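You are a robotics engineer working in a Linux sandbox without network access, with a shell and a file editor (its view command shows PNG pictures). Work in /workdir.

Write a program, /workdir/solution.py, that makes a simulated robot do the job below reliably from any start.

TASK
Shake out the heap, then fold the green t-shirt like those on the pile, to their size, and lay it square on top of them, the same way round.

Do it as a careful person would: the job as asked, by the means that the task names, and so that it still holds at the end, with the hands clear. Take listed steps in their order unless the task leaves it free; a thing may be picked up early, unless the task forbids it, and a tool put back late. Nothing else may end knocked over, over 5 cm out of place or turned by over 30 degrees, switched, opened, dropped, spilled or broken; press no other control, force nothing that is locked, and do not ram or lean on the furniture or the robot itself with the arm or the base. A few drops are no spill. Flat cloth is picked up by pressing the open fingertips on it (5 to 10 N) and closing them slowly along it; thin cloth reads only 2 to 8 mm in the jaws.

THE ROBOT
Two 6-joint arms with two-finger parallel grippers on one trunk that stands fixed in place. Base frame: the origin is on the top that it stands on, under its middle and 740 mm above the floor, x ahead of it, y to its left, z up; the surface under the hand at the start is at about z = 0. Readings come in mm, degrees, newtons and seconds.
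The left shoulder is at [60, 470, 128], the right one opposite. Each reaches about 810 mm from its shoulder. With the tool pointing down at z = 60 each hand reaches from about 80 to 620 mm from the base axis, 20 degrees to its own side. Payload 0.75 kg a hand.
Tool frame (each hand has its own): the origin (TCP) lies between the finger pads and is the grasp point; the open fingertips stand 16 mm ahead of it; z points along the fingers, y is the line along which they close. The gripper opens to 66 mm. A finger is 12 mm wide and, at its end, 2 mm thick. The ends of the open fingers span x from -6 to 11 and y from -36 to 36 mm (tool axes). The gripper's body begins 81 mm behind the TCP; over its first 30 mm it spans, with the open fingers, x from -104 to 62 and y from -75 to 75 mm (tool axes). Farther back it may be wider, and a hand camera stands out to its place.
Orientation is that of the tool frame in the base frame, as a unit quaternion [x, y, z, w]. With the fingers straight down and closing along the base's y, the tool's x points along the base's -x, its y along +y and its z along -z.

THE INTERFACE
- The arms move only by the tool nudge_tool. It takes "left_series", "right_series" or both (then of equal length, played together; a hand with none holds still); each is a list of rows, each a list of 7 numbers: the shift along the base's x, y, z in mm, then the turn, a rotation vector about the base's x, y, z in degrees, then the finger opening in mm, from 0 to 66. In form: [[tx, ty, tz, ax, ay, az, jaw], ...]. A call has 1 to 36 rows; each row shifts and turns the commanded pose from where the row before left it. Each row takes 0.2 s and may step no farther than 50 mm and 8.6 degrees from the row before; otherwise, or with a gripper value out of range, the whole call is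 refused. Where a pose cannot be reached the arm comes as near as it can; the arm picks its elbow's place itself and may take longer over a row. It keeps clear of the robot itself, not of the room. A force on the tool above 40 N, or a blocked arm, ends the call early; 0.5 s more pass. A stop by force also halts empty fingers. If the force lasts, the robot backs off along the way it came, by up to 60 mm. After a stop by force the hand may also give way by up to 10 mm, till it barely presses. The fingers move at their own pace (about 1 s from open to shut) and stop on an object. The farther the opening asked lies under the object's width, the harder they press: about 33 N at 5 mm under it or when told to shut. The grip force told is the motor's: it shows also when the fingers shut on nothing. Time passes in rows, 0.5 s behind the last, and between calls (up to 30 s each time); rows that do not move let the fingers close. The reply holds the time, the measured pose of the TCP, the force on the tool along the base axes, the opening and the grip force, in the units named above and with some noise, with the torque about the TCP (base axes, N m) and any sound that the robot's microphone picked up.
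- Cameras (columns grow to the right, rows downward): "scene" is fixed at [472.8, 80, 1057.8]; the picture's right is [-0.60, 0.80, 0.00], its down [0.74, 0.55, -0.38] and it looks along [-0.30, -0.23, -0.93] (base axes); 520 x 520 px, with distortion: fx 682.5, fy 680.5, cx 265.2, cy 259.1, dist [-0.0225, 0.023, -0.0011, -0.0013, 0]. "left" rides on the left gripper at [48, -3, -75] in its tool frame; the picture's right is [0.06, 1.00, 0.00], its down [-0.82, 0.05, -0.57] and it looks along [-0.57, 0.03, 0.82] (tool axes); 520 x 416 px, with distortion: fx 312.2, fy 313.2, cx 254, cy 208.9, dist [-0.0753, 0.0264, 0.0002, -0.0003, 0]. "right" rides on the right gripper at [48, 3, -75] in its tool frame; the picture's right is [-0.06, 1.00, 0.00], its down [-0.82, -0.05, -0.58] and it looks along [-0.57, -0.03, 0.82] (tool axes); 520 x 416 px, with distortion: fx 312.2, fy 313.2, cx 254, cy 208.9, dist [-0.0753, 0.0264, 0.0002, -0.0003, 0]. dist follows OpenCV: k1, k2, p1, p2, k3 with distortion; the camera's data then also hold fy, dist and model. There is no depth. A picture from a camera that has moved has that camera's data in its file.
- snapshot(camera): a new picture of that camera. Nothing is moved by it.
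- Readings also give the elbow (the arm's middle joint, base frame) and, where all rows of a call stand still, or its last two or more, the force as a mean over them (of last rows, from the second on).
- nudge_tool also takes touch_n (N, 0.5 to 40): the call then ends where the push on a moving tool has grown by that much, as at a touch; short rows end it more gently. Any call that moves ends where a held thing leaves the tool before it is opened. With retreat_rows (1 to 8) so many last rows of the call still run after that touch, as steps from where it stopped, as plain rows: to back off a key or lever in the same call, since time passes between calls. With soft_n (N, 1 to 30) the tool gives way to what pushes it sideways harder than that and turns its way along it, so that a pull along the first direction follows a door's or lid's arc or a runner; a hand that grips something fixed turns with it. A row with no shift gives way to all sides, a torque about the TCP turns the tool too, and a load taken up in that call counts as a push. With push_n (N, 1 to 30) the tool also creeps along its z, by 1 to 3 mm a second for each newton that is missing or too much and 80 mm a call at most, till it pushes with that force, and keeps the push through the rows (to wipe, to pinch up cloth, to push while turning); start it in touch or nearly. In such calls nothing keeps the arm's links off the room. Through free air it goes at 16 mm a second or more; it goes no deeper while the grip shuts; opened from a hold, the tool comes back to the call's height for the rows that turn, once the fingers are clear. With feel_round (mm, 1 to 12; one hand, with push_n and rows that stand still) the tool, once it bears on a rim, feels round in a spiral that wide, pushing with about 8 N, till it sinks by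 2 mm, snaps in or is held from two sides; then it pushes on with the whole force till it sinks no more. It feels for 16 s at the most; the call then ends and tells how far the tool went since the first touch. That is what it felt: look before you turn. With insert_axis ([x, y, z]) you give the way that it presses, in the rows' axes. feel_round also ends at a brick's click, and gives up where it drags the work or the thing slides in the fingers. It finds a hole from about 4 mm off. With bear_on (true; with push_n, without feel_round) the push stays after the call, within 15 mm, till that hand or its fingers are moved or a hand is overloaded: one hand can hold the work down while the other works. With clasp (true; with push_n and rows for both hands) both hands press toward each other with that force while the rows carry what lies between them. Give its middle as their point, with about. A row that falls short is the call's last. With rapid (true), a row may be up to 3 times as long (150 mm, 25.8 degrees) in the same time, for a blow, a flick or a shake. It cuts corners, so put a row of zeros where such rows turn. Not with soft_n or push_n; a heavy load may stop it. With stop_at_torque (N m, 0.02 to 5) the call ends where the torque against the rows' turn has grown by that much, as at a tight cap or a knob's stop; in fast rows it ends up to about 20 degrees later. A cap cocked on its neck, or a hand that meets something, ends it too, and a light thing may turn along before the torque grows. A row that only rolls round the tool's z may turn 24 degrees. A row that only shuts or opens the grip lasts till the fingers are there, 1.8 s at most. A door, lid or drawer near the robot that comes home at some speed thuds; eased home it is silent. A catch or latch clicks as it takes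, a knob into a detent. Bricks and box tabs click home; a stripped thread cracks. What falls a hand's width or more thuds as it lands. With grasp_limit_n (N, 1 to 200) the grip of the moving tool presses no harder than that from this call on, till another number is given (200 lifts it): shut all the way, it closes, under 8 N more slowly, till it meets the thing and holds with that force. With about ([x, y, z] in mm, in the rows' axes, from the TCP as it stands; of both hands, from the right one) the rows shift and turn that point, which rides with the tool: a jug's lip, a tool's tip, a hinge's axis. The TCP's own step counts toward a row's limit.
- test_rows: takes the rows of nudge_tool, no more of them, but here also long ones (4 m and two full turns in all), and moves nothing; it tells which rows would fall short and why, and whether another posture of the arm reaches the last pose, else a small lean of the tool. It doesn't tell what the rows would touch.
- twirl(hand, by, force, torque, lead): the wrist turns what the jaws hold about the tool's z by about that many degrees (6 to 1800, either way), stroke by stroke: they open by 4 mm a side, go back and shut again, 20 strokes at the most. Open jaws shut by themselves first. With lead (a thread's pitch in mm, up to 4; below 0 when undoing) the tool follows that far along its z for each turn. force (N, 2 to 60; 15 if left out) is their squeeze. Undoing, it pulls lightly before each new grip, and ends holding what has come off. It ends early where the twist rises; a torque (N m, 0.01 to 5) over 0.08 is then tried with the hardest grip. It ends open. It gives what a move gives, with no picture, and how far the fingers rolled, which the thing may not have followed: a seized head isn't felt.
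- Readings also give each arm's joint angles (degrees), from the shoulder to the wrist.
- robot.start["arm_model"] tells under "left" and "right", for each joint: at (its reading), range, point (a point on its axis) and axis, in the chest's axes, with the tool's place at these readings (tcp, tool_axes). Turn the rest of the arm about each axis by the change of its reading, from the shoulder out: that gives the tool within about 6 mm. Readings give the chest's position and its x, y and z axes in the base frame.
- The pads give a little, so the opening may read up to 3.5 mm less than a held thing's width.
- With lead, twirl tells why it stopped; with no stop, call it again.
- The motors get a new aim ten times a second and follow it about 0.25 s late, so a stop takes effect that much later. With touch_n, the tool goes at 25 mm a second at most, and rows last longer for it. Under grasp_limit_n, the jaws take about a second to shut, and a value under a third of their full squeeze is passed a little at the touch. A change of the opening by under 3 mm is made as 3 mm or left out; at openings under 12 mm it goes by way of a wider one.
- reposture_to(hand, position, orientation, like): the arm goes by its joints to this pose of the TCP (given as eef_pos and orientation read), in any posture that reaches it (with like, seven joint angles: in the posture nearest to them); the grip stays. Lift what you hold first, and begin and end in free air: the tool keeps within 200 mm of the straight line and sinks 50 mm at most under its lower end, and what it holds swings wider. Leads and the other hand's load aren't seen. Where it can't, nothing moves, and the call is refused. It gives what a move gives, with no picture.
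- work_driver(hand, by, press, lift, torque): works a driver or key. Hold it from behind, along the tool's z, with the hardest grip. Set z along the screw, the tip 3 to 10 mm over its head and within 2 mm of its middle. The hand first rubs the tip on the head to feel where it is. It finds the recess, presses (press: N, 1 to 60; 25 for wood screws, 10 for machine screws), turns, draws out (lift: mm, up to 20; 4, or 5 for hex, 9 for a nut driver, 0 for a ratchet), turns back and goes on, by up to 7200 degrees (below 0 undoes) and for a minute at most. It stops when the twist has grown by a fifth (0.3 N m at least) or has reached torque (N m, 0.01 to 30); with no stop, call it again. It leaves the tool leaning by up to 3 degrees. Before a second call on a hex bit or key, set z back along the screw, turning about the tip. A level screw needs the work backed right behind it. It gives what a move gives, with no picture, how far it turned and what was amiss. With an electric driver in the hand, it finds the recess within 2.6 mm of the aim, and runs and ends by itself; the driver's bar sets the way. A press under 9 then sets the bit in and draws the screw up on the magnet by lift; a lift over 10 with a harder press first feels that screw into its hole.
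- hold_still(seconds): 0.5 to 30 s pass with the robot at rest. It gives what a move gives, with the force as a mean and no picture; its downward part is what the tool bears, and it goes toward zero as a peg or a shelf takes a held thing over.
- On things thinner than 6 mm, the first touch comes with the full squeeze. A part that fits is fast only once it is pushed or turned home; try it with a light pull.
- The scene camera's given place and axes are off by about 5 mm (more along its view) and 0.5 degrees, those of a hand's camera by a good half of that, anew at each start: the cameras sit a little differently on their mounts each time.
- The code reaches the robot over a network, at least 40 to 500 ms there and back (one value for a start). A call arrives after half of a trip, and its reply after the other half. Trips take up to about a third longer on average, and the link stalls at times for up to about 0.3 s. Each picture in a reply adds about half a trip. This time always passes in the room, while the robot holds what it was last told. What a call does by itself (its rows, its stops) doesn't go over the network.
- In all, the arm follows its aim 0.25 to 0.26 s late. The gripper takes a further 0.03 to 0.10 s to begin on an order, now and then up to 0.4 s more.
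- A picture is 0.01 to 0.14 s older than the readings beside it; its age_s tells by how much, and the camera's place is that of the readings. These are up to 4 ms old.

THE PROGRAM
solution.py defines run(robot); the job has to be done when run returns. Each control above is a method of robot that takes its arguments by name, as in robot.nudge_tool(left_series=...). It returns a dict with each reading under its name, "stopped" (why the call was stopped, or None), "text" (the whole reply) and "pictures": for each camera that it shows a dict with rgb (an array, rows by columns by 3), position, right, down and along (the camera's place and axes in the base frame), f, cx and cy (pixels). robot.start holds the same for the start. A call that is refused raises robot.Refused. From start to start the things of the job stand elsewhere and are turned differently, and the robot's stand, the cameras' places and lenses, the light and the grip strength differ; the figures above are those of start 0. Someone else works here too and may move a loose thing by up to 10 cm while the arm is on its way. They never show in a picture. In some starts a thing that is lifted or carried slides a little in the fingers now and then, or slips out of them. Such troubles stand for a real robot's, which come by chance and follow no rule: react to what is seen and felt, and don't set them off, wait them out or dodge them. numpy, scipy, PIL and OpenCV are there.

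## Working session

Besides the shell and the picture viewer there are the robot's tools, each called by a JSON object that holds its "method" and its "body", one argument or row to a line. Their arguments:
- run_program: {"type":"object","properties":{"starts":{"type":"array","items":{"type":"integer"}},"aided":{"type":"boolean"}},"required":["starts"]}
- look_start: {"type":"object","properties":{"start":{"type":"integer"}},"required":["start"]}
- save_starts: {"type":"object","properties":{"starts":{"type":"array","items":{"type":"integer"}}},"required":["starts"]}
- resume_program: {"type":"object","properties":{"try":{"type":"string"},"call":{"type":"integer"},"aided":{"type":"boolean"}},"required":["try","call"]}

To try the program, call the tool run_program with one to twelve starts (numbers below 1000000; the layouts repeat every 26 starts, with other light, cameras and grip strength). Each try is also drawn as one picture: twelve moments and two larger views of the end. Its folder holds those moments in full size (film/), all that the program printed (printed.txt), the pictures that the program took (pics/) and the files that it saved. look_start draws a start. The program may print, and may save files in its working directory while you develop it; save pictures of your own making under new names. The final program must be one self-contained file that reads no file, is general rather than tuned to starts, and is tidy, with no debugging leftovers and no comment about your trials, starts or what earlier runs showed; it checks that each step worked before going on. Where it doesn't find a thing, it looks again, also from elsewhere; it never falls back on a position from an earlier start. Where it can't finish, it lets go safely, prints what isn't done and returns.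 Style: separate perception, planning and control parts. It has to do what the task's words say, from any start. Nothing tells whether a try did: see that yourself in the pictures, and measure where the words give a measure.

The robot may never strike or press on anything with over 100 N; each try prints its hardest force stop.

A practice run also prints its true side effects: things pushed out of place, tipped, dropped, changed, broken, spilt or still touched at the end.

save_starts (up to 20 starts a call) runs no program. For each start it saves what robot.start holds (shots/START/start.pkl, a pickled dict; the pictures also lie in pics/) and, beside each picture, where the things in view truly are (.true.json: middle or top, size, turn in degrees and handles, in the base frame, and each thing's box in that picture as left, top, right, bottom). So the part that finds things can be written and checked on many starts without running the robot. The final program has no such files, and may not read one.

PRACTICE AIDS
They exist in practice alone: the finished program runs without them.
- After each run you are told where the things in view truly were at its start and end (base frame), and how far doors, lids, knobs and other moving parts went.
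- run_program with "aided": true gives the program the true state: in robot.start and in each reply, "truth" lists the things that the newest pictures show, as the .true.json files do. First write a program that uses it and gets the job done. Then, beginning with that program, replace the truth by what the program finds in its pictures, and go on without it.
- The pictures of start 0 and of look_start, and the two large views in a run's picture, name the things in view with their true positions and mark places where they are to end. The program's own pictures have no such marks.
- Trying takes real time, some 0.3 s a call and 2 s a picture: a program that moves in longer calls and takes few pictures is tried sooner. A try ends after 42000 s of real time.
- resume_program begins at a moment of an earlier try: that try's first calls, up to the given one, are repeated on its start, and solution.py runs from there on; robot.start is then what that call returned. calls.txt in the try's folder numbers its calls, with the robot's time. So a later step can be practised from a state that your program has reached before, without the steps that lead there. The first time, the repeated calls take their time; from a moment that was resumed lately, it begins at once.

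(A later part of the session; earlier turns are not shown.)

```bash
cd /workdir && cat src/a_base.py src/b_see.py
```

```text
"""Shakes out a t-shirt, folds it like those on the pile and lays it on top of them.

Lengths are in mm and angles in degrees, in the robot's base frame.
"""
import copy
import itertools
import re
from contextlib import suppress
from dataclasses import dataclass, replace

import cv2
import numpy as np
from scipy.ndimage import map_coordinates
from scipy.optimize import least_squares, minimize
from scipy.spatial.transform import Rotation
from scipy.stats import theilslopes

HANDS = ("left", "right")
SIDE = {"left": 1, "right": -1}

# The flat shirt, as (distance from the hem, distance from the centre line).
HEM_CORNER = (0, 157)
ARMPIT = (260, 160)
SLEEVE_TIP = (317, 235)
COLLAR_TIP = (430, 55)
HALF_PATTERN = [HEM_CORNER, ARMPIT, (257, 188), SLEEVE_TIP, (388, 125), (410, 80), COLLAR_TIP, (419, 25)]
PATTERN = np.array(HALF_PATTERN + [(a, -b) for a, b in HALF_PATTERN[::-1]], float)
STAR = (345, 0)
PILE_TOP = 50.0


class Setback(Exception):
    """A step did not work; the job goes on from a new look."""


class GiveUp(Exception):
    """The job cannot be finished."""


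# ----------------------------------------------------------------------------- geometry

def norm(v):
    return np.linalg.norm(v, axis=-1)


def unit(v):
    return np.asarray(v, float) / max(norm(v), 1e-9)


def direction(angle):
    return np.stack([np.cos(np.radians(angle)), np.sin(np.radians(angle))], -1)


def heading(v):
    return np.degrees(np.arctan2(v[1], v[0]))


def wrap(angle):
    return (angle + 180) % 360 - 180


def at(xy, z):
    """Points on the table's plan, given a height."""
    xy = np.asarray(xy, float)[..., :2]
    return np.concatenate([xy, np.broadcast_to(z, xy.shape[:-1])[..., None]], -1)


class Frame:
    """Plane coordinates: along an axis, and to the left of it."""

    def __init__(self, origin, angle):
        self.origin, self.angle = np.asarray(origin, float), float(angle)
        self.along, self.across = self.axes = direction(np.array([angle, angle + 90]))

    def world(self, local):
        return self.origin + np.asarray(local, float) @ self.axes

    def local(self, world):
        return (np.asarray(world, float) - self.origin) @ self.axes.T



class Box(Frame):
    """The smallest rectangle round some points; its axis is the one nearest to the given angle."""

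    def __init__(self, points, angle):
        found = cv2.minAreaRect(np.asarray(points, np.float32))[2]
        super().__init__((0, 0), angle + (found - angle + 45) % 90 - 45)
        local = self.local(points)
        self.origin, self.size = self.world((local.min(0) + local.max(0)) / 2), np.ptp(local, axis=0)

    def corners(self, margin=0):
        return self.world(np.array([(1, 1), (-1, 1), (-1, -1), (1, -1)]) * (self.size / 2 + margin))

# ----------------------------------------------------------------------------- perception

CELL = 2.0
MAP_CORNER = np.array([-160.0, -560.0])
MAP_POINTS = MAP_CORNER + CELL * np.stack(np.meshgrid(np.arange(400), np.arange(560)), -1)


def disc(radius):
    size = 2 * int(round(radius / CELL)) + 1
    return cv2.getStructuringElement(cv2.MORPH_ELLIPSE, (size, size))


def grow(mask, radius):
    """Widens a map region, or shrinks it for a negative radius."""
    operation = cv2.dilate if radius > 0 else cv2.erode
    return operation(mask.astype(np.uint8), disc(abs(radius))) > 0


def area(mask):
    return mask.sum() * CELL ** 2


def regions(mask, least):
    """The connected parts of a map region that have at least this area, largest first."""
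    _, labels, stats, _ = cv2.connectedComponentsWithStats(mask.astype(np.uint8))
    sizes = stats[1:, cv2.CC_STAT_AREA] * CELL ** 2
    return [labels == i + 1 for i in np.argsort(-sizes) if sizes[i] >= least]


def outline_of(mask):
    contours, _ = cv2.findContours(mask.astype(np.uint8), cv2.RETR_EXTERNAL, cv2.CHAIN_APPROX_NONE)
    return MAP_CORNER + CELL * max(contours, key=cv2.contourArea)[:, 0]


def region_of(polygon):
    mask = np.zeros(MAP_POINTS.shape[:2], np.uint8)
    cv2.fillPoly(mask, [np.round((polygon - MAP_CORNER) / CELL).astype(np.int32)], 1)
    return mask > 0


def sample(layer, points):
    cells = (np.asarray(points, float).reshape(-1, 2) - MAP_CORNER) / CELL
    return map_coordinates(layer.astype(np.float32, copy=False), cells.T[::-1], order=1, mode="nearest")


def is_green(rgb):
    r, g, b = np.moveaxis(rgb.astype(np.float32), -1, 0)
    rest = (r + b) / 2
    return ((g - rest) > 0.11 * (g + rest + 15)) & (g > r)


def yellowness(rgb):
    r, g, b = np.moveaxis(rgb.astype(np.float32), -1, 0)
    return (np.minimum(r, g) - b) / (r + g + b + 30)


def behind_fingers(u, v):
    """Whether the open fingers hide these normalised points of a hand camera's picture."""
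    return (v > -0.29 + 0.28 * (abs(u) - 0.3)) & (abs(u) > 0.26 + 0.26 * (v + 0.25))


class Camera:
    """A picture and where it was taken from."""

    def __init__(self, picture, on_hand):
        self.rgb, self.on_hand = np.asarray(picture["rgb"]), on_hand
        self.position = np.array(picture["position"], float)
        self.axes = np.array([picture[k] for k in ("right", "down", "along")], float)
        self.focal = np.array([picture["f"], picture.get("fy", picture["f"])], float)
        self.centre = np.array([picture["cx"], picture["cy"]], float)
        self.distortion = np.array(picture.get("dist", [0] * 5), float)

    def top_view(self, height):
        """The picture laid on the map at this height, and which cells it shows."""
        local = (at(MAP_POINTS, height) - self.position) @ self.axes.T
        depth = np.maximum(local[..., 2], 1e-3)
        u, v = np.clip(local[..., 0] / depth, -2, 2), np.clip(local[..., 1] / depth, -2, 2)
        k1, k2, p1, p2, k3 = self.distortion
        r2 = u * u + v * v
        gain = 1 + r2 * (k1 + r2 * (k2 + r2 * k3))
        bent = np.stack([u * gain + 2 * p1 * u * v + p2 * (r2 + 2 * u * u),
                         v * gain + 2 * p2 * u * v + p1 * (r2 + 2 * v * v)], -1)
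        pixels = (self.centre + self.focal * bent).astype(np.float32)
        shown = ((pixels > 1) & (pixels < np.array(self.rgb.shape[1::-1]) - 2)).all(-1) & (r2 < 2)
        if self.on_hand:
            shown &= ~behind_fingers(u, v) & (norm(MAP_POINTS - self.position[:2]) < 2 * (self.position[2] - height))
        return cv2.remap(self.rgb, pixels, None, cv2.INTER_LINEAR), shown

    def cloth_edge_rays(self):
        """Directions to points on the edges of green cloth."""
        green = is_green(cv2.GaussianBlur(self.rgb, (0, 0), 1.2)).astype(np.uint8)
        green = cv2.morphologyEx(cv2.morphologyEx(green, cv2.MORPH_OPEN, np.ones((3, 3))), cv2.MORPH_CLOSE, np.ones((9, 9)))
        contours, _ = cv2.findContours(green, cv2.RETR_LIST, cv2.CHAIN_APPROX_NONE)
        pixels = np.vstack([np.zeros((1, 2))] + [c[::3, 0] for c in contours if cv2.contourArea(c) > 1500])
        matrix = np.array([[self.focal[0], 0, self.centre[0]], [0, self.focal[1], self.centre[1]], [0, 0, 1]])
        flat = cv2.undistortPoints(pixels[:, None], matrix, self.distortion)[:, 0]
        inside = ((pixels > 5) & (pixels < np.array(self.rgb.shape[1::-1]) - 6)).all(-1)
        return at(flat[inside & ~behind_fingers(1.08 * flat[:, 0], flat[:, 1] + 0.02)], 1.0) @ self.axes


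class TopView:
    """What pictures show of one level, on the map."""

    def __init__(self, camera, height=2.0):
        self.height = height
        self.rgb, shown = camera.top_view(height)
        self.green = grow(grow(is_green(self.rgb) & shown, -2), 2)
        light = self.rgb.mean(-1)
        bare = shown & ~self.green
        self.table_light = np.percentile(light[bare], 60) if bare.any() else 255.0
        self.seen = shown & ~grow(grow(bare & (light < 0.42 * self.table_light), -4), 6)

    def fill_from(self, other):
        new = other.seen & ~grow(self.seen, -6)
        self.rgb[new], self.green[new] = other.rgb[new], other.green[new]
        self.seen |= new

    def edge_distance(self):
        """Distance to the edge of the green, negative inside."""
        inside = self.green.astype(np.uint8)
        distance = cv2.distanceTransform(1 - inside, cv2.DIST_L2, 5) - cv2.distanceTransform(inside, cv2.DIST_L2, 5)
        return cv2.GaussianBlur(distance * CELL, (0, 0), 1)


def find_star(view, within):
    """The middle of the print's yellow star, if it shows in this region."""
    yellow = cv2.GaussianBlur(yellowness(view.rgb), (0, 0), 1.5) * within
    return MAP_POINTS[regions(yellow > 0.7 * yellow.max(), 0)[0]].mean(0) if yellow.max() > 0.1 else None


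class Cloth:
    """One green thing in a top view: its region, outline and print."""

    def __init__(self, view, green):
        self.view = view
        closed = region_of(outline_of(grow(grow(green, 34), -34)))
        self.print = np.zeros_like(green)
        light = view.rgb.mean(-1)
        for gap in regions(closed & ~green & view.seen, 500):
            rim = grow(gap, 4) & ~gap
            if green[rim].mean() > 0.68 and np.percentile(light[gap], 60) > 0.9 * view.table_light:
                self.print |= gap
        self.star = find_star(view, grow(closed, -6))
        self.outline = outline_of(green | grow(self.print, 2))
        self.mask = region_of(self.outline)
        self.centre = MAP_POINTS[self.mask].mean(0)
        self.hidden = MAP_POINTS[grow(self.mask, 8) & ~self.mask & ~view.seen]

    def extreme(self, towards, near=None, within=np.inf):
        """The point of the outline that lies farthest in a direction, if need be near a place."""
        points = self.outline
        if near is not None:
            distance = norm(points - near)
            points = points[distance <= max(within, distance.min() + 10)]
        reach = points @ towards
        return points[reach > reach.max() - 1.5].mean(0)

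    def edge(self, frame, along, side):
        """How far the cloth reaches to one side of the frame's axis, at this distance along it."""
        local = frame.local(self.outline)
        miss = abs(local[:, 0] - along)
        miss[side * local[:, 1] < side * frame.local(self.centre)[1]] = np.inf
        return (side * local[miss < miss.min() + 6, 1]).max()

    def end(self, frame, across, way):
        """Where a line beside the frame's axis leaves the cloth, ahead or behind."""
        local = frame.local(self.outline)
        miss = abs(local[:, 1] - across)
        return frame.world((way * (way * local[miss < miss.min() + 3, 0]).max(), across))

    def long_edge(self, angle, side):
        """A frame on the line that touches this side of the cloth near both of its ends."""
        for _ in range(2):
            frame = Frame(self.centre, angle)
            along, across = frame.local(self.outline).T
            ends = [self.outline[np.argmax(np.where(zone, side * across, -np.inf))]
                    for zone in (along < along.min() + 110, along > along.max() - 130)]
            angle = heading(ends[1] - ends[0])
        return Frame(np.mean(ends, 0), angle)

    def inward(self, point, radius=36):
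        """The direction from a point of the outline into the cloth."""
        nearby = MAP_POINTS[self.mask]
        return unit(nearby[norm(nearby - point) < radius].mean(0) - point)

    def tips(self):
        """The corners of the outline and how sharp they are (0 to 1)."""
        kernel = disc(22).astype(np.float32)
        cover = sample(cv2.filter2D(self.mask.astype(np.float32), -1, kernel / kernel.sum()), self.outline)
        found = []
        for i in np.argsort(cover):
            if cover[i] < 0.47 and all(norm(self.outline[i] - p) > 30 for p, _ in found):
                found.append((self.outline[i], min(1.0, (0.53 - cover[i]) / 0.25)))
        return found

    def tip_near(self, place):
        return min(self.tips(), key=lambda tip: norm(tip[0] - place) - 40 * tip[1])[0]

    def diagonal(self):
        """The two sharp corners that lie farthest apart."""
        pair = max(itertools.combinations(self.tips(), 2), key=lambda p: norm(p[0][0] - p[1][0]) + 40 * (p[0][1] + p[1][1]))
        return [point for point, _ in pair]


def local_offset(camera, view, focus, expected):
    """Where the view has the cloth's edges near the focus less where a hand camera has them, and how many agree."""
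    rays = camera.cloth_edge_rays()
    rays = rays[rays[:, 2] < -0.5 * norm(rays)]
    points = (camera.position + rays * ((view.height - camera.position[2]) / rays[:, 2:]))[:, :2] + expected
    points = points[sample(grow(view.seen, -4), points) > 0.5]
    distance = norm(points - focus)
    if np.count_nonzero(distance < 90) < 8:
        return expected, 0.0
    weight = np.exp(-((distance - distance.min()) / max(32, 1.2 * distance.min())) ** 2)
    weight /= weight.sum()
    shifts = np.array(list(itertools.product(np.arange(-39, 40, 1.5), repeat=2)))
    errors = abs(sample(view.edge_distance(), points + shifts[:, None]).reshape(len(shifts), -1))
    best = np.argmin(np.log1p((errors / 2.5) ** 2) @ weight + (norm(shifts) / 26) ** 2)
    return expected + shifts[best], (errors[best] < 5) @ weight


def register(camera, tip, view, focus):
    """Corrects a hand camera's pose so that the cloth's edges in its picture match the view.

    Returns where the fingertips are on the map less where they are read, and the share of the
    edges near the focus that agree.
    """
    rays = camera.cloth_edge_rays()
    rays = rays[rays[:, 2] < -0.45 * norm(rays)]
    distance, seen = view.edge_distance(), grow(view.seen, -8)

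    def pose(change):
        turn = Rotation.from_rotvec(change[3:], degrees=True).as_matrix()
        return tip + change[:3] + turn @ (camera.position - tip), turn

    def ground(change, rays):
        position, turn = pose(change)
        turned = rays @ turn.T
        return (position + turned * ((view.height - position[2]) / turned[:, 2:]))[:, :2]

    points = ground(np.zeros(6), rays)
    scope = max(170.0, camera.position[2])
    usable = (norm(points - focus) < scope) & (sample(seen, points) > 0.5)
    rays, points = rays[usable], points[usable]
    if len(rays) < 12:
        return None, 0.0
    weight = np.exp(-norm(points - focus) / (0.4 * scope)) + 0.05
    weight *= 60 / weight.sum()
    spread = np.array([14, 14, 5, 3.5, 3.5, 3.5])

    def misfit(change):
        error = sample(distance, ground(change, rays)) / 2.5
        return np.r_[np.sign(error) * np.sqrt(weight * np.log1p(error ** 2)), change / spread]

    shifts = np.array(list(itertools.product(range(-36, 37, 4), repeat=2)), float)
    errors = sample(distance, points + shifts[:, None]).reshape(len(shifts), -1)
    coarse = np.minimum(abs(errors), 14) @ weight + 0.04 * norm(shifts) ** 2
    starts = [np.zeros(6), np.r_[shifts[np.argmin(coarse)], 0, 0, 0, 0]]
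    best = min((least_squares(misfit, s + 0.01, x_scale=spread, diff_step=None, max_nfev=40) for s in starts),
               key=lambda result: result.cost).x
    agreement = (abs(sample(distance, ground(best, rays))) < 6) @ weight / weight.sum()
    camera.position, turn = pose(best)
    camera.axes = camera.axes @ turn.T
    return best[:3], agreement


class Lie:
    """How the shirt lies: the flat pattern in a frame, with the part beyond one line folded over."""

    NO_FOLD = 600.0

    def __init__(self, x, y, angle, fold_angle=0.0, fold_at=NO_FOLD, match=0.0):
        self.numbers = np.array([x, y, angle, fold_angle, fold_at], float)
        self.frame, self.match = Frame((x, y), angle), match
        self.normal, self.fold_at = direction(fold_angle), fold_at

    def beyond(self, points):
        """How far points of the pattern lie beyond the fold."""
        return (np.asarray(points, float) - (215, 0)) @ self.normal - self.fold_at

    def place(self, points):
        """Where points of the pattern lie on the table."""
        return self.frame.world(points - 2 * np.maximum(self.beyond(points), 0)[..., None] * self.normal)

    def layers(self):
        """The outlines of the part that lies flat and of the part that is folded over."""
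        depth = self.beyond(PATTERN)
        parts = ([], [])
        for p, q, d, e in zip(PATTERN, np.roll(PATTERN, -1, 0), depth, np.roll(depth, -1)):
            parts[int(d > 0)].append(p)
            if (d > 0) != (e > 0):
                for part in parts:
                    part.append(p + (q - p) * d / (d - e))
        return [self.place(np.array(part)) for part in parts if part]

    def cover(self, corner, cell, shape):
        mask = np.zeros(shape, np.uint8)
        for layer in self.layers():
            cv2.fillPoly(mask, [np.round((layer - corner) / cell * 16).astype(np.int32)], 1, shift=4)
        return mask > 0


def radial_profile(points, centre):
    """The reach of a region from its centre in each of 72 directions."""
    offset = points - centre
    profile = np.zeros(72)
    np.maximum.at(profile, np.round(heading(offset.T) / 5).astype(int) % 72, norm(offset))
    return profile


class PatternMatcher:
    """Finds the lie of the shirt that explains an outline best."""

    def __init__(self):
        self.folds = [(0.0, Lie.NO_FOLD)] + list(itertools.product(range(0, 360, 15), range(0, 181, 20)))
        centres, profiles = [], []
        for fold in self.folds:
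            points = np.argwhere(Lie(0, 0, 0, *fold).cover((-300, -500), 6, (170, 170)))[:, ::-1] * 6 + (-300, -500)
            centres.append(points.mean(0))
            profiles.append(radial_profile(points, centres[-1]))
        self.centres, self.profiles = np.array(centres), np.array(profiles)

    @staticmethod
    def refine(cloth, guess, folded=True):
        cell, corner = 3.0, cloth.centre - 360
        target = np.zeros((240, 240), np.uint8)
        cv2.fillPoly(target, [np.round((cloth.outline - corner) / cell * 16).astype(np.int32)], 1, shift=4)
        target = target > 0

        def overlap(lie):
            cover = lie.cover(corner, cell, target.shape)
            return np.count_nonzero(cover & target) / np.count_nonzero(cover | target)

        def cost(numbers):
            lie = Lie(*numbers)
            star_error = 0 if cloth.star is None else max(0, norm(lie.place(STAR) - cloth.star) - 30)
            return min(star_error, 120) / 800 - overlap(lie)

        count = 5 if folded else 3
        first = guess.numbers[:count]
        simplex = np.vstack([first, first + np.diag([12, 12, 4, 5, 12][:count])])
        result = minimize(cost, first, method="Nelder-Mead",
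                          options=dict(initial_simplex=simplex, xatol=0.5, fatol=3e-4, maxfev=260))
        return Lie(*result.x, match=-result.fun)

    def search(self, cloth):
        """The best lies with one fold, best first, and the best one without."""
        seen = radial_profile(MAP_POINTS[cloth.mask], cloth.centre)
        turns = np.array([np.roll(seen, -k) for k in range(72)])
        error = abs(self.profiles[:, None] - turns).mean(-1)

        def guess(fold, turn):
            origin = cloth.centre - Frame((0, 0), 5 * turn).world(self.centres[fold])
            return Lie(*origin, 5 * turn, *self.folds[fold])

        guesses = []
        for fold, turn in zip(*np.unravel_index(np.argsort(error, axis=None)[:400], error.shape)):
            lie = guess(fold, turn)
            if len(guesses) < 8 and all(norm(lie.place(PATTERN) - g.place(PATTERN)).mean() > 70 for g in guesses):
                guesses.append(lie)
        folded = sorted((self.refine(cloth, g) for g in guesses), key=lambda lie: -lie.match)
        return folded, self.refine(cloth, guess(0, np.argmin(error[0])), folded=False)
```

```bash
cd /workdir && cat src/c_plan.py src/c_ways.py
```

```text
# ----------------------------------------------------------------------------- planning: the arms
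# A pose is six numbers: the place of the fingertips, then yaw (the heading of the ridge that the
# fingers pinch up), roll (about that ridge) and tilt (about the line along which they close).

TIP = 16.0
UPPER_ARM, UPPER_ARM_BEND, FOREARM, HAND_LENGTH, FULL_REACH = 305.9, 11.25, 300.0, 216.0, 795.0
HAND_BALLS = np.array([[0, 22, -21, 12], [0, -22, -21, 12], [0, 28, -61, 20], [0, -28, -61, 20],
                       [0, 55, -113, 24], [0, -55, -113, 24], [0, 0, -130, 46], [0, 0, -176, 42],
                       [0, 0, -216, 46], [-60, 0, -131, 26], [-92, 0, -136, 32], [44, 0, -104, 20]], float)
BALL_RADII = np.r_[HAND_BALLS[:, 3], 48, 45, 42, 40, 40, 40]
ROOM_BACK, ROOM_FRONT, ROOM_SIDE = -190, 555, 548
ATTITUDES = np.stack(np.meshgrid(np.arange(0, 360, 15.0), np.arange(-60, 61, 12.0), np.arange(-66, 67, 11.0),
                                 indexing="ij"), -1)
APPROACH, HOVER, PILE_MARGIN = 130, 45, 16
FORBIDDEN = 1e4


def euler(order, *angles):
    return Rotation.from_euler(order, np.stack(angles, -1), degrees=True).as_matrix()


def axes_of(poses):
    yaw, roll, tilt = np.reshape(poses, (-1, 6))[:, 3:].T
    return euler("ZXY", yaw, roll, 180 - tilt)


def poses_of(tips, axes):
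    yaw, roll, pitch = Rotation.from_matrix(axes).as_euler("ZXY", degrees=True).T
    return np.c_[tips, yaw, roll, wrap(180 - pitch)]


def shifted(poses, shift):
    return poses + np.r_[shift, np.zeros(6 - len(shift))]


def gaps(balls, others):
    """The free space between two arms."""
    squares = (balls ** 2).sum(-1)[..., None] + (others ** 2).sum(-1)[..., None, :]
    distance = np.sqrt(abs(squares - 2 * balls @ np.swapaxes(others, -1, -2)))
    return (distance - BALL_RADII[:, None] - BALL_RADII).min((-1, -2))


def tightness(slack):
    """The cost of having only this much room."""
    return np.where(slack < 0, FORBIDDEN - 100 * slack, 3 * np.exp(-np.maximum(slack, 0) / 8))


class Arm:
    """The joints and the bulk of one arm, with its elbow up."""

    def __init__(self, shoulder):
        self.shoulder = np.asarray(shoulder, float)

    def solve(self, poses):
        """The joint angles for poses, balls that enclose the arm, and how far the joints are from their ends."""
        tips, axes = np.reshape(poses, (-1, 6))[:, :3], axes_of(poses)
        wrist = tips - HAND_LENGTH * axes[:, :, 2] - self.shoulder
        out, reach, swing = norm(wrist[:, :2]), norm(wrist), heading(wrist.T)

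        def corner(link, other):
            return np.degrees(np.arccos(np.clip((link ** 2 + reach ** 2 - other ** 2) / (2 * link * reach), -1, 1)))

        slope = heading((wrist[:, 2], out))
        upper, lower = slope - corner(UPPER_ARM, FOREARM), slope + corner(FOREARM, UPPER_ARM)
        hand = np.swapaxes(euler("ZY", swing, lower), 1, 2) @ axes
        lift, elbow_angle = upper - UPPER_ARM_BEND, lower - upper + UPPER_ARM_BEND
        twist, spin = heading(hand[:, :, 2].T), heading((-hand[:, 2, 0], hand[:, 2, 1]))
        bend = np.degrees(np.arccos(np.clip(hand[:, 2, 2], -1, 1)))
        elbow = UPPER_ARM * euler("ZY", swing, upper)[:, :, 2]
        share = np.linspace(0, 0.85, 6)[:, None]
        balls = np.concatenate([tips[:, None] + HAND_BALLS[:, :3] @ np.swapaxes(axes, 1, 2),
                                self.shoulder + elbow[:, None] * (1 - share) + wrist[:, None] * share], 1)
        slack = np.min([596 - reach, (out - 80) / 3, 3 * (68 - lift), 3 * (172 - elbow_angle), 3 * (bend - 17),
                        3 * (122 - bend), 150 - abs(twist), 162 - abs(spin)], axis=0)
        return np.c_[swing, lift, elbow_angle, twist, bend, spin], balls, slack

    def poses(self, joints):
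        swing, lift, elbow_angle, twist, bend, spin = np.reshape(joints, (-1, 6)).T
        forearm = euler("ZY", swing, lift + elbow_angle)
        axes = forearm @ euler("ZYZ", twist, bend, spin)
        wrist = UPPER_ARM * euler("ZY", swing, lift + UPPER_ARM_BEND)[:, :, 2] + FOREARM * forearm[:, :, 2]
        return poses_of(self.shoulder + wrist + HAND_LENGTH * axes[:, :, 2], axes)


@dataclass
class Hold:
    """A pinch and the way that the fingertips are to go with it."""

    track: np.ndarray       # from the pinch to where the cloth is let go
    ridge: float            # the best heading for the pinched ridge
    inward: np.ndarray      # where to try again if the fingers shut on nothing
    jaw: float = 30.0
    turn: object = 0.0      # of the cloth about the vertical, at each point of the track
    lean: object = 0.0      # the level part of the direction that the fingers should point in
    stiffness: float = 1.0  # how much it harms to twist the cloth against the fingers
    sways: tuple = ()       # (index, shift): the hand must be able to move so from that point of the track
    price: float = 0.0      # what speaks against this hold
    thickest: float = 66.0  # a wider grip has caught layers that are to stay down
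    sweep: object = None    # how the opened fingers go on, to brush the released edge down
    blind: bool = False     # no edge of the cloth is near enough to guide the hand


def cheapest_attitudes(costs, stiffness):
    """The cheapest way through the grid of attitudes, one step at most from each stage to the next."""
    prices = (1.0 * stiffness, 0.2 + 0.05 * stiffness ** 2, 0.7 * stiffness)
    totals = [costs[0]]
    for cost in costs[1:]:
        total = totals[-1]
        for axis, price in enumerate(prices):
            index = np.arange(total.shape[axis])
            before, after = (total.take(index + k, axis, mode="clip" if axis else "wrap") for k in (-1, 1))
            total = np.minimum(total, np.minimum(before, after) + price)
        totals.append(total + cost)
    shape = costs[0].shape
    steps = np.array(list(itertools.product((-1, 0, 1), repeat=3)))
    way = [np.argmin(totals[-1])]
    for total in totals[-2::-1]:
        near = np.ravel_multi_index((np.unravel_index(way[-1], shape) + steps).T, shape, mode=("wrap", "clip", "clip"))
        way.append(near[np.argmin(total.ravel()[near] + abs(steps) @ prices)])
    return totals[-1].min(), way[::-1]


class Options:
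    """All attitudes that one hand could have along a hold, and what they cost.

    The stages are the approach, the hover, the points of the track, the sweep and the retreat.
    """

    def __init__(self, planner, hand, hold):
        count = len(hold.track)
        home = planner.arms[hand].shoulder[:2]
        first, last = hold.track[0], hold.track[-1] + (0 if hold.sweep is None else hold.sweep)
        points = np.vstack([first + at(25 * unit(home - first[:2]), APPROACH), first + (0, 0, HOVER),
                            hold.track, last, last + at(15 * unit(home - last[:2]), 70)])
        stage = np.r_[0, 0, np.arange(count), count - 1, count - 1]
        self.poses = np.concatenate(np.broadcast_arrays(points[:, None], ATTITUDES.reshape(-1, 3)), -1)
        self.poses[..., 3] += hold.ridge + np.broadcast_to(hold.turn, count)[stage, None]
        size = self.poses.shape[:2]
        slack, balls = planner.slack(hand, self.poses)
        self.balls = balls.reshape(*size, -1, 3)
        self.arm = planner.arms[hand]
        pointing = axes_of(self.poses)[:, :2, 2].reshape(*size, 2)
        lean = np.broadcast_to(hold.lean, (count, 2))[stage, None]
        self.costs = tightness(slack).reshape(size) + 30 / count * norm(pointing - lean) ** 2
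        yaw, roll, tilt = ATTITUDES.reshape(-1, 3).T
        self.costs[2] += (FORBIDDEN * ((roll != 0) | (abs(tilt) > 45)) + (tilt / 22) ** 2
                          + 14 * (hold.stiffness * np.sin(np.radians(yaw))) ** 2)
        for index, shift in hold.sways:
            self.costs[2 + index] += tightness(planner.slack(hand, shifted(self.poses[2 + index], shift))[0])
        self.costs[0] += hold.price
        self.stiffness = hold.stiffness

    def choose(self, others=None):
        """The cost, poses and balls of the best way that keeps clear of the other arm."""
        costs = self.costs.copy()
        if others is not None:
            for cost, balls, other in zip(costs, self.balls, others):
                free = cost < FORBIDDEN
                cost[free] += tightness(gaps(balls[free], other) - 14)
        costs[2] += costs[1]
        for _ in range(6):
            total, way = cheapest_attitudes(np.delete(costs, 1, 0).reshape(-1, *ATTITUDES.shape[:3]), self.stiffness)
            chosen = np.arange(len(costs)), np.insert(way, 1, way[1])
            spin = self.arm.solve(self.poses[chosen])[0][:, 5]
            wraps = np.flatnonzero(abs(np.diff(spin)) > 180)
            if not len(wraps):
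                break
            limit = abs(spin[wraps[0]:wraps[0] + 2]).min() - 4
            costs += FORBIDDEN * (abs(self.arm.solve(self.poses)[0][:, 5]) > limit).reshape(costs.shape)
        return total + FORBIDDEN * len(wraps), self.poses[chosen], self.balls[chosen]


class Planner:
    """Finds poses and ways that the arms can take without touching each other or the room."""

    def __init__(self, start):
        self.arms = {h: Arm(np.add(start["arm_model"][h]["point"][1], start["chest position"])) for h in HANDS}
        self.pile = None
        self.mounts = {}
        for hand in HANDS:
            axes = Rotation.from_quat(start[hand + "_orientation"]).as_matrix()
            camera = Camera(start["pictures"][hand], True)
            self.mounts[hand] = (camera.position - start[hand + "_eef_pos"]) @ axes - (0, 0, TIP), camera.axes @ axes

    def slack(self, hand, poses):
        """How much room each pose leaves, and the balls that enclose the arm there."""
        _, balls, slack = self.arms[hand].solve(poses)
        plan, low = balls[..., :2], balls[..., 2] - BALL_RADII
        front = ROOM_FRONT
        foot = np.where(low < 30, 105, np.where(low < 190, 65, -999))
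        limits = [ROOM_SIDE - abs(plan[..., 1]), plan[..., 0] - ROOM_BACK, norm(plan) - np.where(low < 70, 56, 42),
                  norm(plan - self.arms[hand].shoulder[:2]) - foot]
        if self.pile is not None:
            outside = np.maximum(abs(self.pile.local(plan)) - self.pile.size / 2 - PILE_MARGIN, 0)
            limits.append(np.hypot(norm(outside), np.maximum(balls[..., 2] - PILE_TOP, 0)))
            front = max(front, self.pile.corners()[:, 0].max() + 130)
        limits.append(front - plan[..., 0])
        return np.min([slack, low[:, 4:].min(1), (np.min(limits, axis=0) - BALL_RADII).min(1)], axis=0), balls

    def rest(self, hand):
        return np.array([330, 440 * SIDE[hand], 220, -6 * SIDE[hand], 0, 0], float)

    def carry(self, holds):
        """The cost of some holds and each hand's poses for them."""
        if any(norm(hold.track - self.arms[hand].shoulder).max() > FULL_REACH for hand, hold in holds.items()):
            return np.inf, {}
        options = {hand: Options(self, hand, hold) for hand, hold in holds.items()}
        ways = {hand: options[hand].choose() for hand in holds}

        def total(ways):
            return sum(way[0] for way in ways.values())

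        def in_turn(first, second):
            answer = options[second].choose(ways[first][2])
            lead = options[first].choose(answer[2])
            return {first: lead, second: options[second].choose(lead[2]) if answer[0] >= FORBIDDEN else answer}

        if len(ways) == 2 and total(ways) < FORBIDDEN and gaps(ways["left"][2], ways["right"][2]).min() < 30:
            ways = min(in_turn(*HANDS), in_turn(*HANDS[::-1]), key=total)
        return total(ways), {hand: way[1] for hand, way in ways.items()}

    def swings(self, hand, start, goal):
        """Some free ways, by the joints, from one pose to another: their detour, poses and balls."""
        arm, share = self.arms[hand], np.linspace(0, 1, 31)[:, None]
        first, last = arm.solve([start, goal])[0]
        floor = np.minimum(np.minimum(start[2] + 250 * share, goal[2] + 250 * (1 - share)) - 6, APPROACH - 6).T
        need = min(0, *self.slack(hand, [start, goal])[0]) - 2
        found = []
        for scales in (np.linspace(0, 1, 60), np.linspace(0.5, 2.5, 600)):
            detours = np.random.default_rng(0).normal(size=(len(scales), 6)) * (12, 10, 14, 14, 18, 14) * scales[:, None]
            poses = arm.poses(first + (last - first) * share + np.sin(np.pi * share) * detours[:, None])
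            slack, balls = self.slack(hand, poses)
            poses, slack, balls = (a.reshape(len(scales), len(share), *a.shape[1:]) for a in (poses, slack, balls))
            free = (slack.min(1) > need) & (poses[..., 2] > floor).all(1)
            found += [(norm(detours[i]), poses[i], balls[i]) for i in np.flatnonzero(free)]
            if found:
                break
        found.sort(key=lambda way: way[0])
        return found[:3] + found[3::max(1, len(found) // 7)]

    def route(self, starts, goals):
        """Poses that bring the empty hands to their goals together, or None."""
        ways = [self.swings(h, starts[h], goals[h]) if h in goals else [(0, None, self.slack(h, starts[h])[1])]
                for h in HANDS]
        best, lowest = None, FORBIDDEN
        for left, right in itertools.product(*ways):
            gap = gaps(left[2], right[2])
            cost = 0.05 * (left[0] + right[0]) + tightness(gap.min() - min(10, gap[0] - 2, gap[-1] - 2))
            if cost < lowest:
                best, lowest = {h: way[1] for h, way in zip(HANDS, (left, right)) if h in goals}, cost
        return best

    def hover(self, hand, point):
        """The most upright pose with the fingertips at this point."""
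        poses = np.concatenate(np.broadcast_arrays(point, ATTITUDES.reshape(-1, 3)), -1)
        spin = self.arms[hand].solve(poses)[0][:, 5]
        return poses[np.argmin(tightness(self.slack(hand, poses)[0]) + norm(poses[:, 4:]) / 10 + abs(spin) / 60)]

    def viewpoint(self, hand, points):
        """The cost and the pose from which the hand's camera sees most of these points from above."""
        place, camera_axes = self.mounts[hand]
        attitudes = ATTITUDES.reshape(-1, 3)
        axes = axes_of(np.c_[0 * attitudes, attitudes])
        middle = points.mean(0)
        homeward = unit(self.arms[hand].shoulder[:2] - middle[:2])
        found = []
        for height, back in itertools.product((280, 340, 400), (-80, 0, 80)):
            eye = middle + at(back * homeward, height)
            poses = np.c_[eye - axes @ place, attitudes]
            local = (points - eye) @ axes @ camera_axes.T
            u, v = np.moveaxis(local[..., :2] / np.maximum(local[..., 2:], 1), -1, 0)
            lost = behind_fingers(1.15 * u, v + 0.05) | (abs(u) > 0.74) | (abs(v) > 0.6)
            cost = tightness(self.slack(hand, poses)[0]) + 20 * lost.mean(1) + abs(back) / 20 + height / 200
            found.append((cost.min(), poses[np.argmin(cost)]))
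        return min(found, key=lambda view: view[0])



# ----------------------------------------------------------------------------- planning: the cloth
# The shirt stays face up. A fold is made by lifting both ends of its line, so that the flap hangs
# down, and by laying the line down again on a slant, so that the flap trails under the rest.
# Each plan is a list of alternatives; an alternative gives a hold for each hand that takes part.

SHAKE_DEPTH = 100
LINE_JAW, LINE_INSET, LINE_LENGTH, LINE_LEAN, LINE_SWEEP, LINE_SHAKES = 40, 20, 405, 0.4, 18, 1
TUCK_STRETCH = 3
STACK_LEAN, STACK_JAW, STACK_HALF, STACK_STRETCH, STACK_SWEEP, STACK_STIFF = 0.5, 56, 50, 2, 15, 3
BOARD_RIM, BOARD_GYRATION = 18, 92

# Ways of the fingertips, as (distance ahead of where they end, height).
SPREAD_WAY = [(-110, 375), (-195, 325), (-195, 275), (-140, 215), (-70, 175), (10, 158), (88, 155), (78, 125),
              (50, 82), (22, 44), (0, 14)]
SIDE_WAY = [(-260, 360), (-305, 325), (-280, 262), (-225, 200), (-168, 140), (-113, 88), (-65, 50), (-30, 26), (0, 12)]
TUCK_WAY = [(0, 0), (-12, 35), (-35, 80), (-70, 122), (-120, 158), (-168, 170), (-160, 142), (-120, 108), (-80, 70),
            (-45, 40), (-20, 22), (0, 12)]
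PEEL_WAY = [(0, 0), (-5, 45), (-18, 100), (-35, 160), (-50, 220), (-50, 270)]
STACK_WAY = [(-232, 275), (-228, 245), (-225, 220), (-188, 183), (-142, 142), (-96, 98), (-55, 60), (-23, 35), (0, 20)]


@dataclass
class Hang:
    """How the shirt hangs between the hands, and how they lay it down."""

    span: float
    height: float
    shakes: int
    way: list
    lean: float = 0.0
    sweep: float = 0.0


def spread_hang(higher):
    return Hang(450, 395, 2, [(x, z + higher * (120 < z < 200)) for x, z in SPREAD_WAY])


def side_hang():
    return Hang(LINE_LENGTH - 2 * LINE_INSET, 395, LINE_SHAKES, SIDE_WAY, LINE_LEAN, LINE_SWEEP)


def either_way(first, second):
    return [dict(zip(HANDS, pair)) for pair in ((first, second), (second, first))]


def trailing(count, last, lean):
    """A lean that grows over the last points of a track."""
    return np.r_[np.zeros(count - last), np.linspace(0, 1, last)][:, None] * lean


def tip_grip(shirt, tip, depth=20):
    """A pinch just inside a corner, with its ridge pointing into the cloth."""
    inward = shirt.inward(tip)
    return Hold(at([tip + depth * inward], 0), heading(inward), inward)


def line_grips(ends, along):
    """Pinches just inside the hem end and the shoulder end of a fold line."""
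    return [Hold(at([end + LINE_INSET * way * along], 0), heading(along), way * along, LINE_JAW, stiffness=2)
            for end, way in zip(ends, (1, -1))]


def plan_hang(grips, goal, hang):
    """Lifts the shirt by a left and a right grip, spreads it, and lays it down along the goal's axis."""
    pinches = np.array([grip.track[0, :2] for grip in grips])
    middle, span = pinches.mean(0), norm(pinches[0] - pinches[1])
    leftward = goal.across * np.sign(goal.across[1])
    swing = wrap(heading(leftward) - heading(pinches[0] - pinches[1]))
    top = np.array([285, goal.origin[1]])
    shares = np.array([0, 0, 0.08, 0.22, 0.38, 0.54, 0.7, 0.86, 1, 1])
    heights = np.r_[np.linspace(0, hang.height, len(shares) - 1), hang.height]
    spans = np.r_[span + (0.88 * hang.span - span) * shares[:-1] ** (1.5 if span < 0.88 * hang.span else 0.3), hang.span]
    progress = np.r_[shares, np.ones(len(hang.way))]

    def hold(grip, side, shift):
        outward = side * direction(heading(leftward) - swing * (1 - progress))
        lift = at(middle + (top - middle) * shares[:, None] + outward[:len(shares)] * spans[:, None] / 2, heights)
        lay = [at(goal.world((x, 0)) + (shift, 0) + outward[-1] * (hang.span - 12 * (z > 250)) / 2, z) for x, z in hang.way]
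        turn = swing + wrap(heading(-outward[0]) - heading(grip.inward))
        lean = -0.35 * progress[:, None] * outward + trailing(len(progress), 5, -hang.lean * goal.along)
        sways = [(len(lift) - 1, (0, 0, -SHAKE_DEPTH))] if hang.shakes else []
        return replace(grip, track=np.vstack([lift, lay]), turn=turn * progress, lean=lean, sways=sways,
                       price=abs(shift) / 3, sweep=at(hang.sweep * goal.along, 3))

    return [{hand: hold(grip, SIDE[hand], shift) for hand, grip in zip(HANDS, grips)} for shift in (0, 25, -25)]


def plan_tuck(grips, outward):
    """Raises a fold line until its flap hangs free, and lays it back where it was, with the flap under it."""
    distance, height = np.transpose(TUCK_WAY)
    holds = []
    for grip in grips:
        stretch = TUCK_STRETCH * np.minimum(np.arange(len(height)) / 3, 1)[:, None] * grip.inward
        track = at(grip.track[0, :2] + distance[:, None] * outward - stretch, height)
        holds.append(replace(grip, track=track, lean=trailing(len(track), 5, -LINE_LEAN * outward),
                             sweep=at(LINE_SWEEP * outward, 3)))
    return either_way(*holds)


def slid(pile, distance, turn):
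    """The pile's box after it has gone this far to its left, along an arc that turns it."""
    moved = copy.copy(pile)
    Frame.__init__(moved, pile.origin + distance * direction(pile.angle + 90 + turn / 2), pile.angle + turn)
    return moved


def plan_push(hand, pile, distance, turn):
    """Slides the pile by the edge of its board, with the open fingertips on the table."""
    way = np.sign(distance)
    contact = np.array([np.clip(np.radians(turn) / distance * BOARD_GYRATION ** 2, -60, 60),
                        -way * (pile.size[1] / 2 + BOARD_RIM + 6)])
    shares = np.array([0, 0, 0.33, 0.67, 1])
    boards = [slid(pile, share * distance, share * turn) for share in shares]
    track = at([board.world(contact) for board in boards], 0)
    track[0, :2] -= 30 * way * pile.across
    return [{hand: Hold(track, pile.angle + 90, None, OPEN, turn * shares, 0.33 * way * pile.across, stiffness=40,
                        sweep=at(-25 * way * boards[-1].across, 15))}]


def plan_stacking(strip, pile):
    """Lifts the strip by its cross fold and lays it on the pile, collar first, with the hem end under it.

    The pinches are halfway to the centre line, where the flaps and sleeves hang in balance.
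    """
    start = Frame(strip.world((strip.size[0] / 2 - pile.size[0] - 6, 0)), strip.angle + 180)
    end = Frame(pile.world((6 - pile.size[0] / 2, 0)), pile.angle + 180)
    turn = wrap(end.angle - start.angle)
    rise = np.array([at(start.world((x, 0)), z + 3) for x, z in PEEL_WAY])
    lay = np.array([at(end.world((x, 0)), z + PILE_TOP) for x, z in STACK_WAY])
    swing = np.linspace(at(rise[-1], lay[0, 2]), lay[0], 6)[:-1]
    progress = np.r_[np.zeros(len(rise)), np.linspace(0, 1, 6)[:-1], np.ones(len(lay))]
    half_span = STACK_HALF + STACK_STRETCH * np.minimum(np.arange(len(progress)), 1)[:, None]
    holds = []
    for side in (1, -1):
        outward = side * direction(start.angle + 90 + turn * progress)
        holds.append(Hold(np.vstack([rise, swing, lay]) + at(half_span * outward, 0), start.angle + 90, -outward[0],
                          STACK_JAW, turn * progress, trailing(len(progress), 5, -STACK_LEAN * end.along), stiffness=STACK_STIFF,
                          sweep=at(STACK_SWEEP * end.along, 3)))
    return either_way(*holds)
```

```bash
cd /workdir && cat src/d_move.py src/dev.py
```

```text
# ----------------------------------------------------------------------------- control

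OPEN, EMPTY, PRESS, RELEASE = 66.0, 1.0, 7.0, 12.0


class Hands:
    """Moves the hands and keeps track of what they were last told."""

    def __init__(self, robot, planner):
        self.robot, self.planner, self.reading = robot, planner, robot.start
        self.aim = {hand: self.pose(hand) for hand in HANDS}
        self.jaw = {hand: OPEN for hand in HANDS}

    def pose(self, hand):
        axes = Rotation.from_quat([self.reading[hand + "_orientation"]]).as_matrix()
        return poses_of(self.reading[hand + "_eef_pos"] + TIP * axes[:, :, 2], axes)[0]

    def holds(self, hand):
        return self.jaw[hand] == 0 and self.reading[hand + "_grip_width"] > EMPTY

    def camera(self, name):
        return Camera(self.robot.snapshot(camera=name)["pictures"][name], name in HANDS)

    def play(self, poses, **options):
        """Sends one row for each pose; returns the poses that are left if one of them was out of reach."""
        for first in range(0, max(map(len, poses.values())), 36):
            series = {}
            for hand in poses:
                part = np.vstack([self.aim[hand], poses[hand][first:first + 36]])
                axes = axes_of(part)
                turns = Rotation.from_matrix(axes[1:] @ np.swapaxes(axes[:-1], 1, 2)).as_rotvec(degrees=True)
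                shifts = np.diff(part[:, :3] - TIP * axes[:, :, 2], axis=0)
                series[hand + "_series"] = np.c_[shifts, turns, np.full(len(shifts), self.jaw[hand])].tolist()
                self.aim[hand] = part[-1]
            self.reading = self.robot.nudge_tool(**series, **options)
            short = re.search(r"out of reach\D*(\d+)", self.reading["text"])
            if self.reading["stopped"] or short:
                self.aim.update({hand: self.pose(hand) for hand in poses})
            if self.reading["stopped"]:
                raise Setback(self.reading["stopped"])
            if short:
                return {hand: way[first + int(short[1]):] for hand, way in poses.items()}
        return {}

    def move(self, waypoints, step=44.0, **options):
        """Goes through the waypoints together, by this many mm a row at most."""
        for _ in range(8):
            ways = {hand: np.vstack([self.aim[hand], way]) for hand, way in waypoints.items()}
            lengths = []
            for way in ways.values():
                way[:, 3] = np.unwrap(way[:, 3], period=360)
                axes = Rotation.from_matrix(axes_of(way))
                turns = np.degrees((axes[1:] * axes[:-1].inv()).magnitude())
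                lengths += [norm(np.diff(way[:, :3], axis=0)) / step, turns / 7.5]
            clock = np.r_[0, np.cumsum(np.max(lengths, axis=0) + 1e-6)]
            ticks = np.linspace(0, clock[-1], int(clock[-1]) + 2)[1:]
            waypoints = self.play({hand: np.transpose([np.interp(ticks, clock, column) for column in way.T])
                                   for hand, way in ways.items()}, **options)
            if not any(map(len, waypoints.values())):
                return
        raise Setback("a pose was out of reach")

    def settle(self, goals):
        """Makes up for what the soft joints leave the fingertips short of their goals."""
        errors = {hand: goal[:2] - self.pose(hand)[:2] for hand, goal in goals.items()}
        if max(map(norm, errors.values())) > 3:
            self.move({hand: shifted(self.aim[hand], np.clip(error, -12, 12)) for hand, error in errors.items()})

    def travel(self, goals):
        """Takes the empty hands to these poses, one after the other if need be."""
        goals = {h: goal for h, goal in goals.items() if norm(goal[:3] - self.aim[h][:3]) > 1
                 or norm(wrap(goal[3:] - self.aim[h][3:])) > 1}
        self.jaw.update({hand: OPEN for hand in goals})
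        while goals:
            choices = [goals] + [{hand: goal} for hand, goal in goals.items() if len(goals) > 1]
            route = next(filter(None, (self.planner.route(self.aim, choice) for choice in choices)), None)
            if route is None:
                raise Setback("there is no free way for the hands")
            self.move(route)
            goals = {hand: goal for hand, goal in goals.items() if hand not in route}

    def rest(self, **others):
        """Takes the hands out of the scene camera's view, but for those that are given another pose."""
        self.travel({hand: others.get(hand, self.planner.rest(hand)) for hand in HANDS})

    def work_jaws(self, jaws, rows=1, **options):
        self.jaw.update(jaws)
        self.play({hand: np.tile(self.aim[hand], (rows, 1)) for hand in jaws}, **options)

    def press(self, jaws):
        """Lets the open fingertips sink until they bear on the cloth."""
        for _ in range(4):
            before = {hand: self.pose(hand)[2] for hand in jaws}
            self.work_jaws(jaws, rows=2, push_n=PRESS)
            if all(self.reading[h + "_ft_force"][2] > PRESS or before[h] - self.pose(h)[2] < 1 for h in jaws):
                return

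    def touch(self, poses, jaws):
        """Sets the open fingertips down at these poses and presses them on."""
        goals = {hand: shifted(pose, (0, 0, 3) - 7 * axes_of(pose)[0, :, 2]) for hand, pose in poses.items()}
        self.jaw.update(jaws)
        self.move({hand: [shifted(goal, (0, 0, 25)), goal] for hand, goal in goals.items()}, step=14)
        self.settle(goals)
        self.press(jaws)

    def ease(self, hands):
        """Takes note of how far pressing has moved the fingertips."""
        for hand in hands:
            pointing = axes_of(self.aim[hand])[0, :, 2]
            self.aim[hand] = shifted(self.aim[hand], pointing * ((self.pose(hand) - self.aim[hand])[:3] @ pointing))

    def pinch(self, poses, holds):
        """Shuts the fingertips on the cloth; again farther in after a miss, or farther out if they caught too much."""
        depths = dict.fromkeys(poses, 0)
        for attempt in range(4):
            self.touch({hand: shifted(poses[hand], depth * holds[hand].inward) for hand, depth in depths.items()},
                       {hand: holds[hand].jaw for hand in depths})
            self.work_jaws(dict.fromkeys(depths, 0), push_n=PRESS)
            self.ease(depths)
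            overfull = [hand for hand in depths if self.reading[hand + "_grip_width"] > holds[hand].thickest]
            depths = {hand: depth + (-7 if hand in overfull else 6) for hand, depth in depths.items()
                      if hand in overfull or not self.holds(hand)}
            if not depths:
                return
            if overfull:
                self.work_jaws({hand: holds[hand].jaw for hand in overfull})
        raise Setback("the fingers did not get the cloth")

    def carry(self, waypoints, step=30.0):
        self.move(waypoints, step)
        if not all(map(self.holds, waypoints)):
            raise Setback("the cloth slipped out of the fingers")

    def steer(self, waypoints, parts):
        """Carries the cloth in parts, making up in each for what the soft joints left the hands short before."""
        for part in parts:
            lags = {hand: np.clip(self.aim[hand][:3] - self.pose(hand)[:3], -15, 15) for hand in waypoints}
            self.carry({hand: shifted(way[part], lags[hand]) for hand, way in waypoints.items()})

    def shake(self, times):
        stroke = np.array([-1, -1, 0, 0] * times)[:, None] * (0, 0, SHAKE_DEPTH, 0, 0, 0)
        self.play({hand: self.aim[hand] + stroke for hand in HANDS}, rapid=True)

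    def let_go(self, retreats):
        self.work_jaws({hand: self.reading[hand + "_grip_width"] + RELEASE for hand in retreats})
        self.move(retreats, step=20)

    def get_clear(self):
        """Sets down whatever is still held, opens the fingers and raises them off the cloth."""
        for hand in filter(self.holds, HANDS):
            low = np.tile(self.aim[hand], (12, 1))
            low[:, 2] = np.linspace(low[0, 2], min(low[0, 2], 40), len(low))
            slack = self.planner.slack(hand, low)[0]
            with suppress(Setback):
                self.move({hand: low[np.logical_and.accumulate(slack >= min(slack[0], 0))]})
        for hand in HANDS:
            if self.jaw[hand] == 0:
                with suppress(Setback):
                    self.work_jaws({hand: 30})
            if self.aim[hand][2] < APPROACH:
                homeward = unit(self.planner.arms[hand].shoulder[:2] - self.aim[hand][:2])
                raised = [shifted(self.aim[hand], at(back * homeward, APPROACH - self.aim[hand][2])) for back in (0, 20, 50)]
                with suppress(Setback):
                    self.move({hand: max(raised, key=lambda pose: min(self.planner.slack(hand, pose)[0][0], 20))})



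# ============================ development only
import time as _time, json as _json, traceback as _tb
_log=open('log.txt','w'); _t0=_time.time(); _S={'n':0,'truth':[]}
def log(*a): print(*a,file=_log,flush=True)
def _I(v): return np.round(np.array(v,float)).astype(int).tolist()
class _Robot:
    def __init__(s,r): s.r=r; s.start=r.start; s.Refused=r.Refused; s.keep(r.start)
    def keep(s,l):
        for t in l.get('truth') or []:
            k=t['name']+('top' if t['name'].startswith('folded') and t['centre'][2]>30 else ''); _S[k]=t
        return l
    def nudge_tool(s,**k):
        l=s.keep(s.r.nudge_tool(**k)); _S['n']+=1
        for ln in l['text'].split('\n'):
            if not any(k in ln.split(':')[0] for k in('clock','eef','orient','ft_','grip_w','finger_f','joint angles','joints allow','elbow','chest','mean force','so far')): log('     !',ln[:200])
        return l
    def snapshot(s,**k): _S['n']+=1; return s.keep(s.r.snapshot(**k))
def _tee():
    t=_S.get('green t-shirt')
    if t:
        K=np.array(t['corners'])[:,:2]
        log('     tee own',_I(t['own_corners']),'neck',_I(t['neck']),'open',t['lies_open'],'top',t['top_z'],'corners',_I(K),'sides',_I(norm(K-np.roll(K,1,0))))
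def _pile():
    t=_S.get('folded green t-shirttop')
    return (_I(t['centre'][:2]),wrap(t['yaw']+90)) if t else None
def _wrap(cls,name,after=None,before=None):
    f=getattr(cls,name) if cls else globals()[name]
    def g(*a,**k):
        if before: before(*a,**k)
        t=_time.process_time()
        try: r=f(*a,**k)
        except (Setback,GiveUp) as e:
            if not getattr(e,'told',0): log('SETBACK in',name,':',e); e.told=1
            raise
        _S['cpu']=_time.process_time()-t
        if after: after(r,*a,**k)
        return r
    if cls: setattr(cls,name,g)
    else: globals()[name]=g
def _show(tag):
    def f(r,s,*a,**k):
        l=s.reading; o='%s #%d t%.1f w%.0f'%(tag,_S['n'],l['clock'],_time.time()-_t0)
        for h in (a[0] if a and isinstance(a[0],dict) else HANDS): o+=' | %s %s c%s F%s w%.1f'%(h[0],_I(s.pose(h)[:3]),_I(np.r_[s.aim[h][:3],wrap(s.aim[h][3:])]),_I(l[h+'_ft_force']),l[h+'_grip_width'])
        log(o.replace(', ',','))
    return f
for _n in('let_go','carry','shake','settle','press'): _wrap(Hands,_n,_show(_n))
_wrap(Hands,'work_jaws',lambda r,s,j,**k: _show('  shut')(r,s,j) if min(j.values())==0 else None)
_wrap(Hands,'play'); _wrap(Hands,'travel'); _wrap(Job,'take'); _wrap(Eyes,'offset'); _wrap(Eyes,'from_above')
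_wrap(None,'register',lambda r,c,tip,v,f,*a,**k: log('  register #%d'%_S['n'],_I(tip),None if r[0] is None else _I(r[0]),'agree %.2f cpu %.1f'%(r[1],_S['cpu'])))
_wrap(None,'local_offset',lambda r,c,v,f,e: log('  offset #%d'%_S['n'],_I(f),_I(r[0]),'exp',_I(e),'agree %.2f'%r[1],_I(_S['green t-shirt']['neck']) if 'green t-shirt' in _S else ''))
_wrap(Planner,'carry',lambda r,s,holds: log('  plan cost %.1f cpu %.1f'%(r[0],_S['cpu']),*[(h[0],_I(np.r_[w[2,:2],wrap(w[2,3:])]),_I(np.r_[w[-2,:2],wrap(w[-2,3:])])) for h,w in r[1].items()]))
_wrap(Options,'__init__',lambda r,s,p,h,hold: [log('    blocked',h,i,_I(s.poses[i,0,:3]),_I((FORBIDDEN-c.min())/100)) for i,c in enumerate(s.costs) if c.min()>=FORBIDDEN])
_wrap(Eyes,'find_shirt',lambda r,s,*a: (log('LOOK #%d'%_S['n'],'centre',_I(r.centre),'area',_I(area(r.mask)),'print',_I(area(r.print)),'star',None if r.star is None else _I(r.star)),_tee()))
_wrap(Eyes,'measure_pile',lambda r,*a: log('PILE #%d'%_S['n'],r and (_I(r[1].origin),round(r[1].angle,1),_I(r[1].size),'star',_I(r[1].local(r[0].star))),'true',_pile()))
_wrap(Eyes,'locate_pile',lambda r,*a: log('PILE close',_I(r.origin),round(r.angle,1),'true',_pile()))
_rf=PatternMatcher.refine
def _refine(*a,**k):
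    r=_rf(*a,**k); log('  lie',_I(r.numbers),'%.2f'%r.match); return r
PatternMatcher.refine=staticmethod(_refine)
for _n in [n for n in list(globals()) if n.startswith('plan_')]:
    _wrap(None,_n,before=lambda *a,_n=_n,**k: log(_n.upper(),*[(_I(x.origin),round(x.angle,1),_I(getattr(x,'size',0))) if isinstance(x,Frame) else _I(x) for x in a if not isinstance(x,(Cloth,Lie,str,Hang,Hold,dict)) and not (isinstance(x,list) and isinstance(x[0],Hold))]))
_run=run
def run(robot):
    if _KEYS:
        p=robot.start['pictures']; k=p['left']['f']*7+p['scene']['f']+3*p['scene']['position'][0]
        v=_KEYS[min(_KEYS,key=lambda q:abs(q-k))]; log('VARIANT',v); exec(v,globals())
    r=_Robot(robot)
    try: _run(r)
    except Exception as e: log(_tb.format_exc()); print('CRASH',repr(e)[:150])
    r.snapshot(camera='scene'); log('END #%d'%_S['n'],'pile',_pile()); _tee()
```

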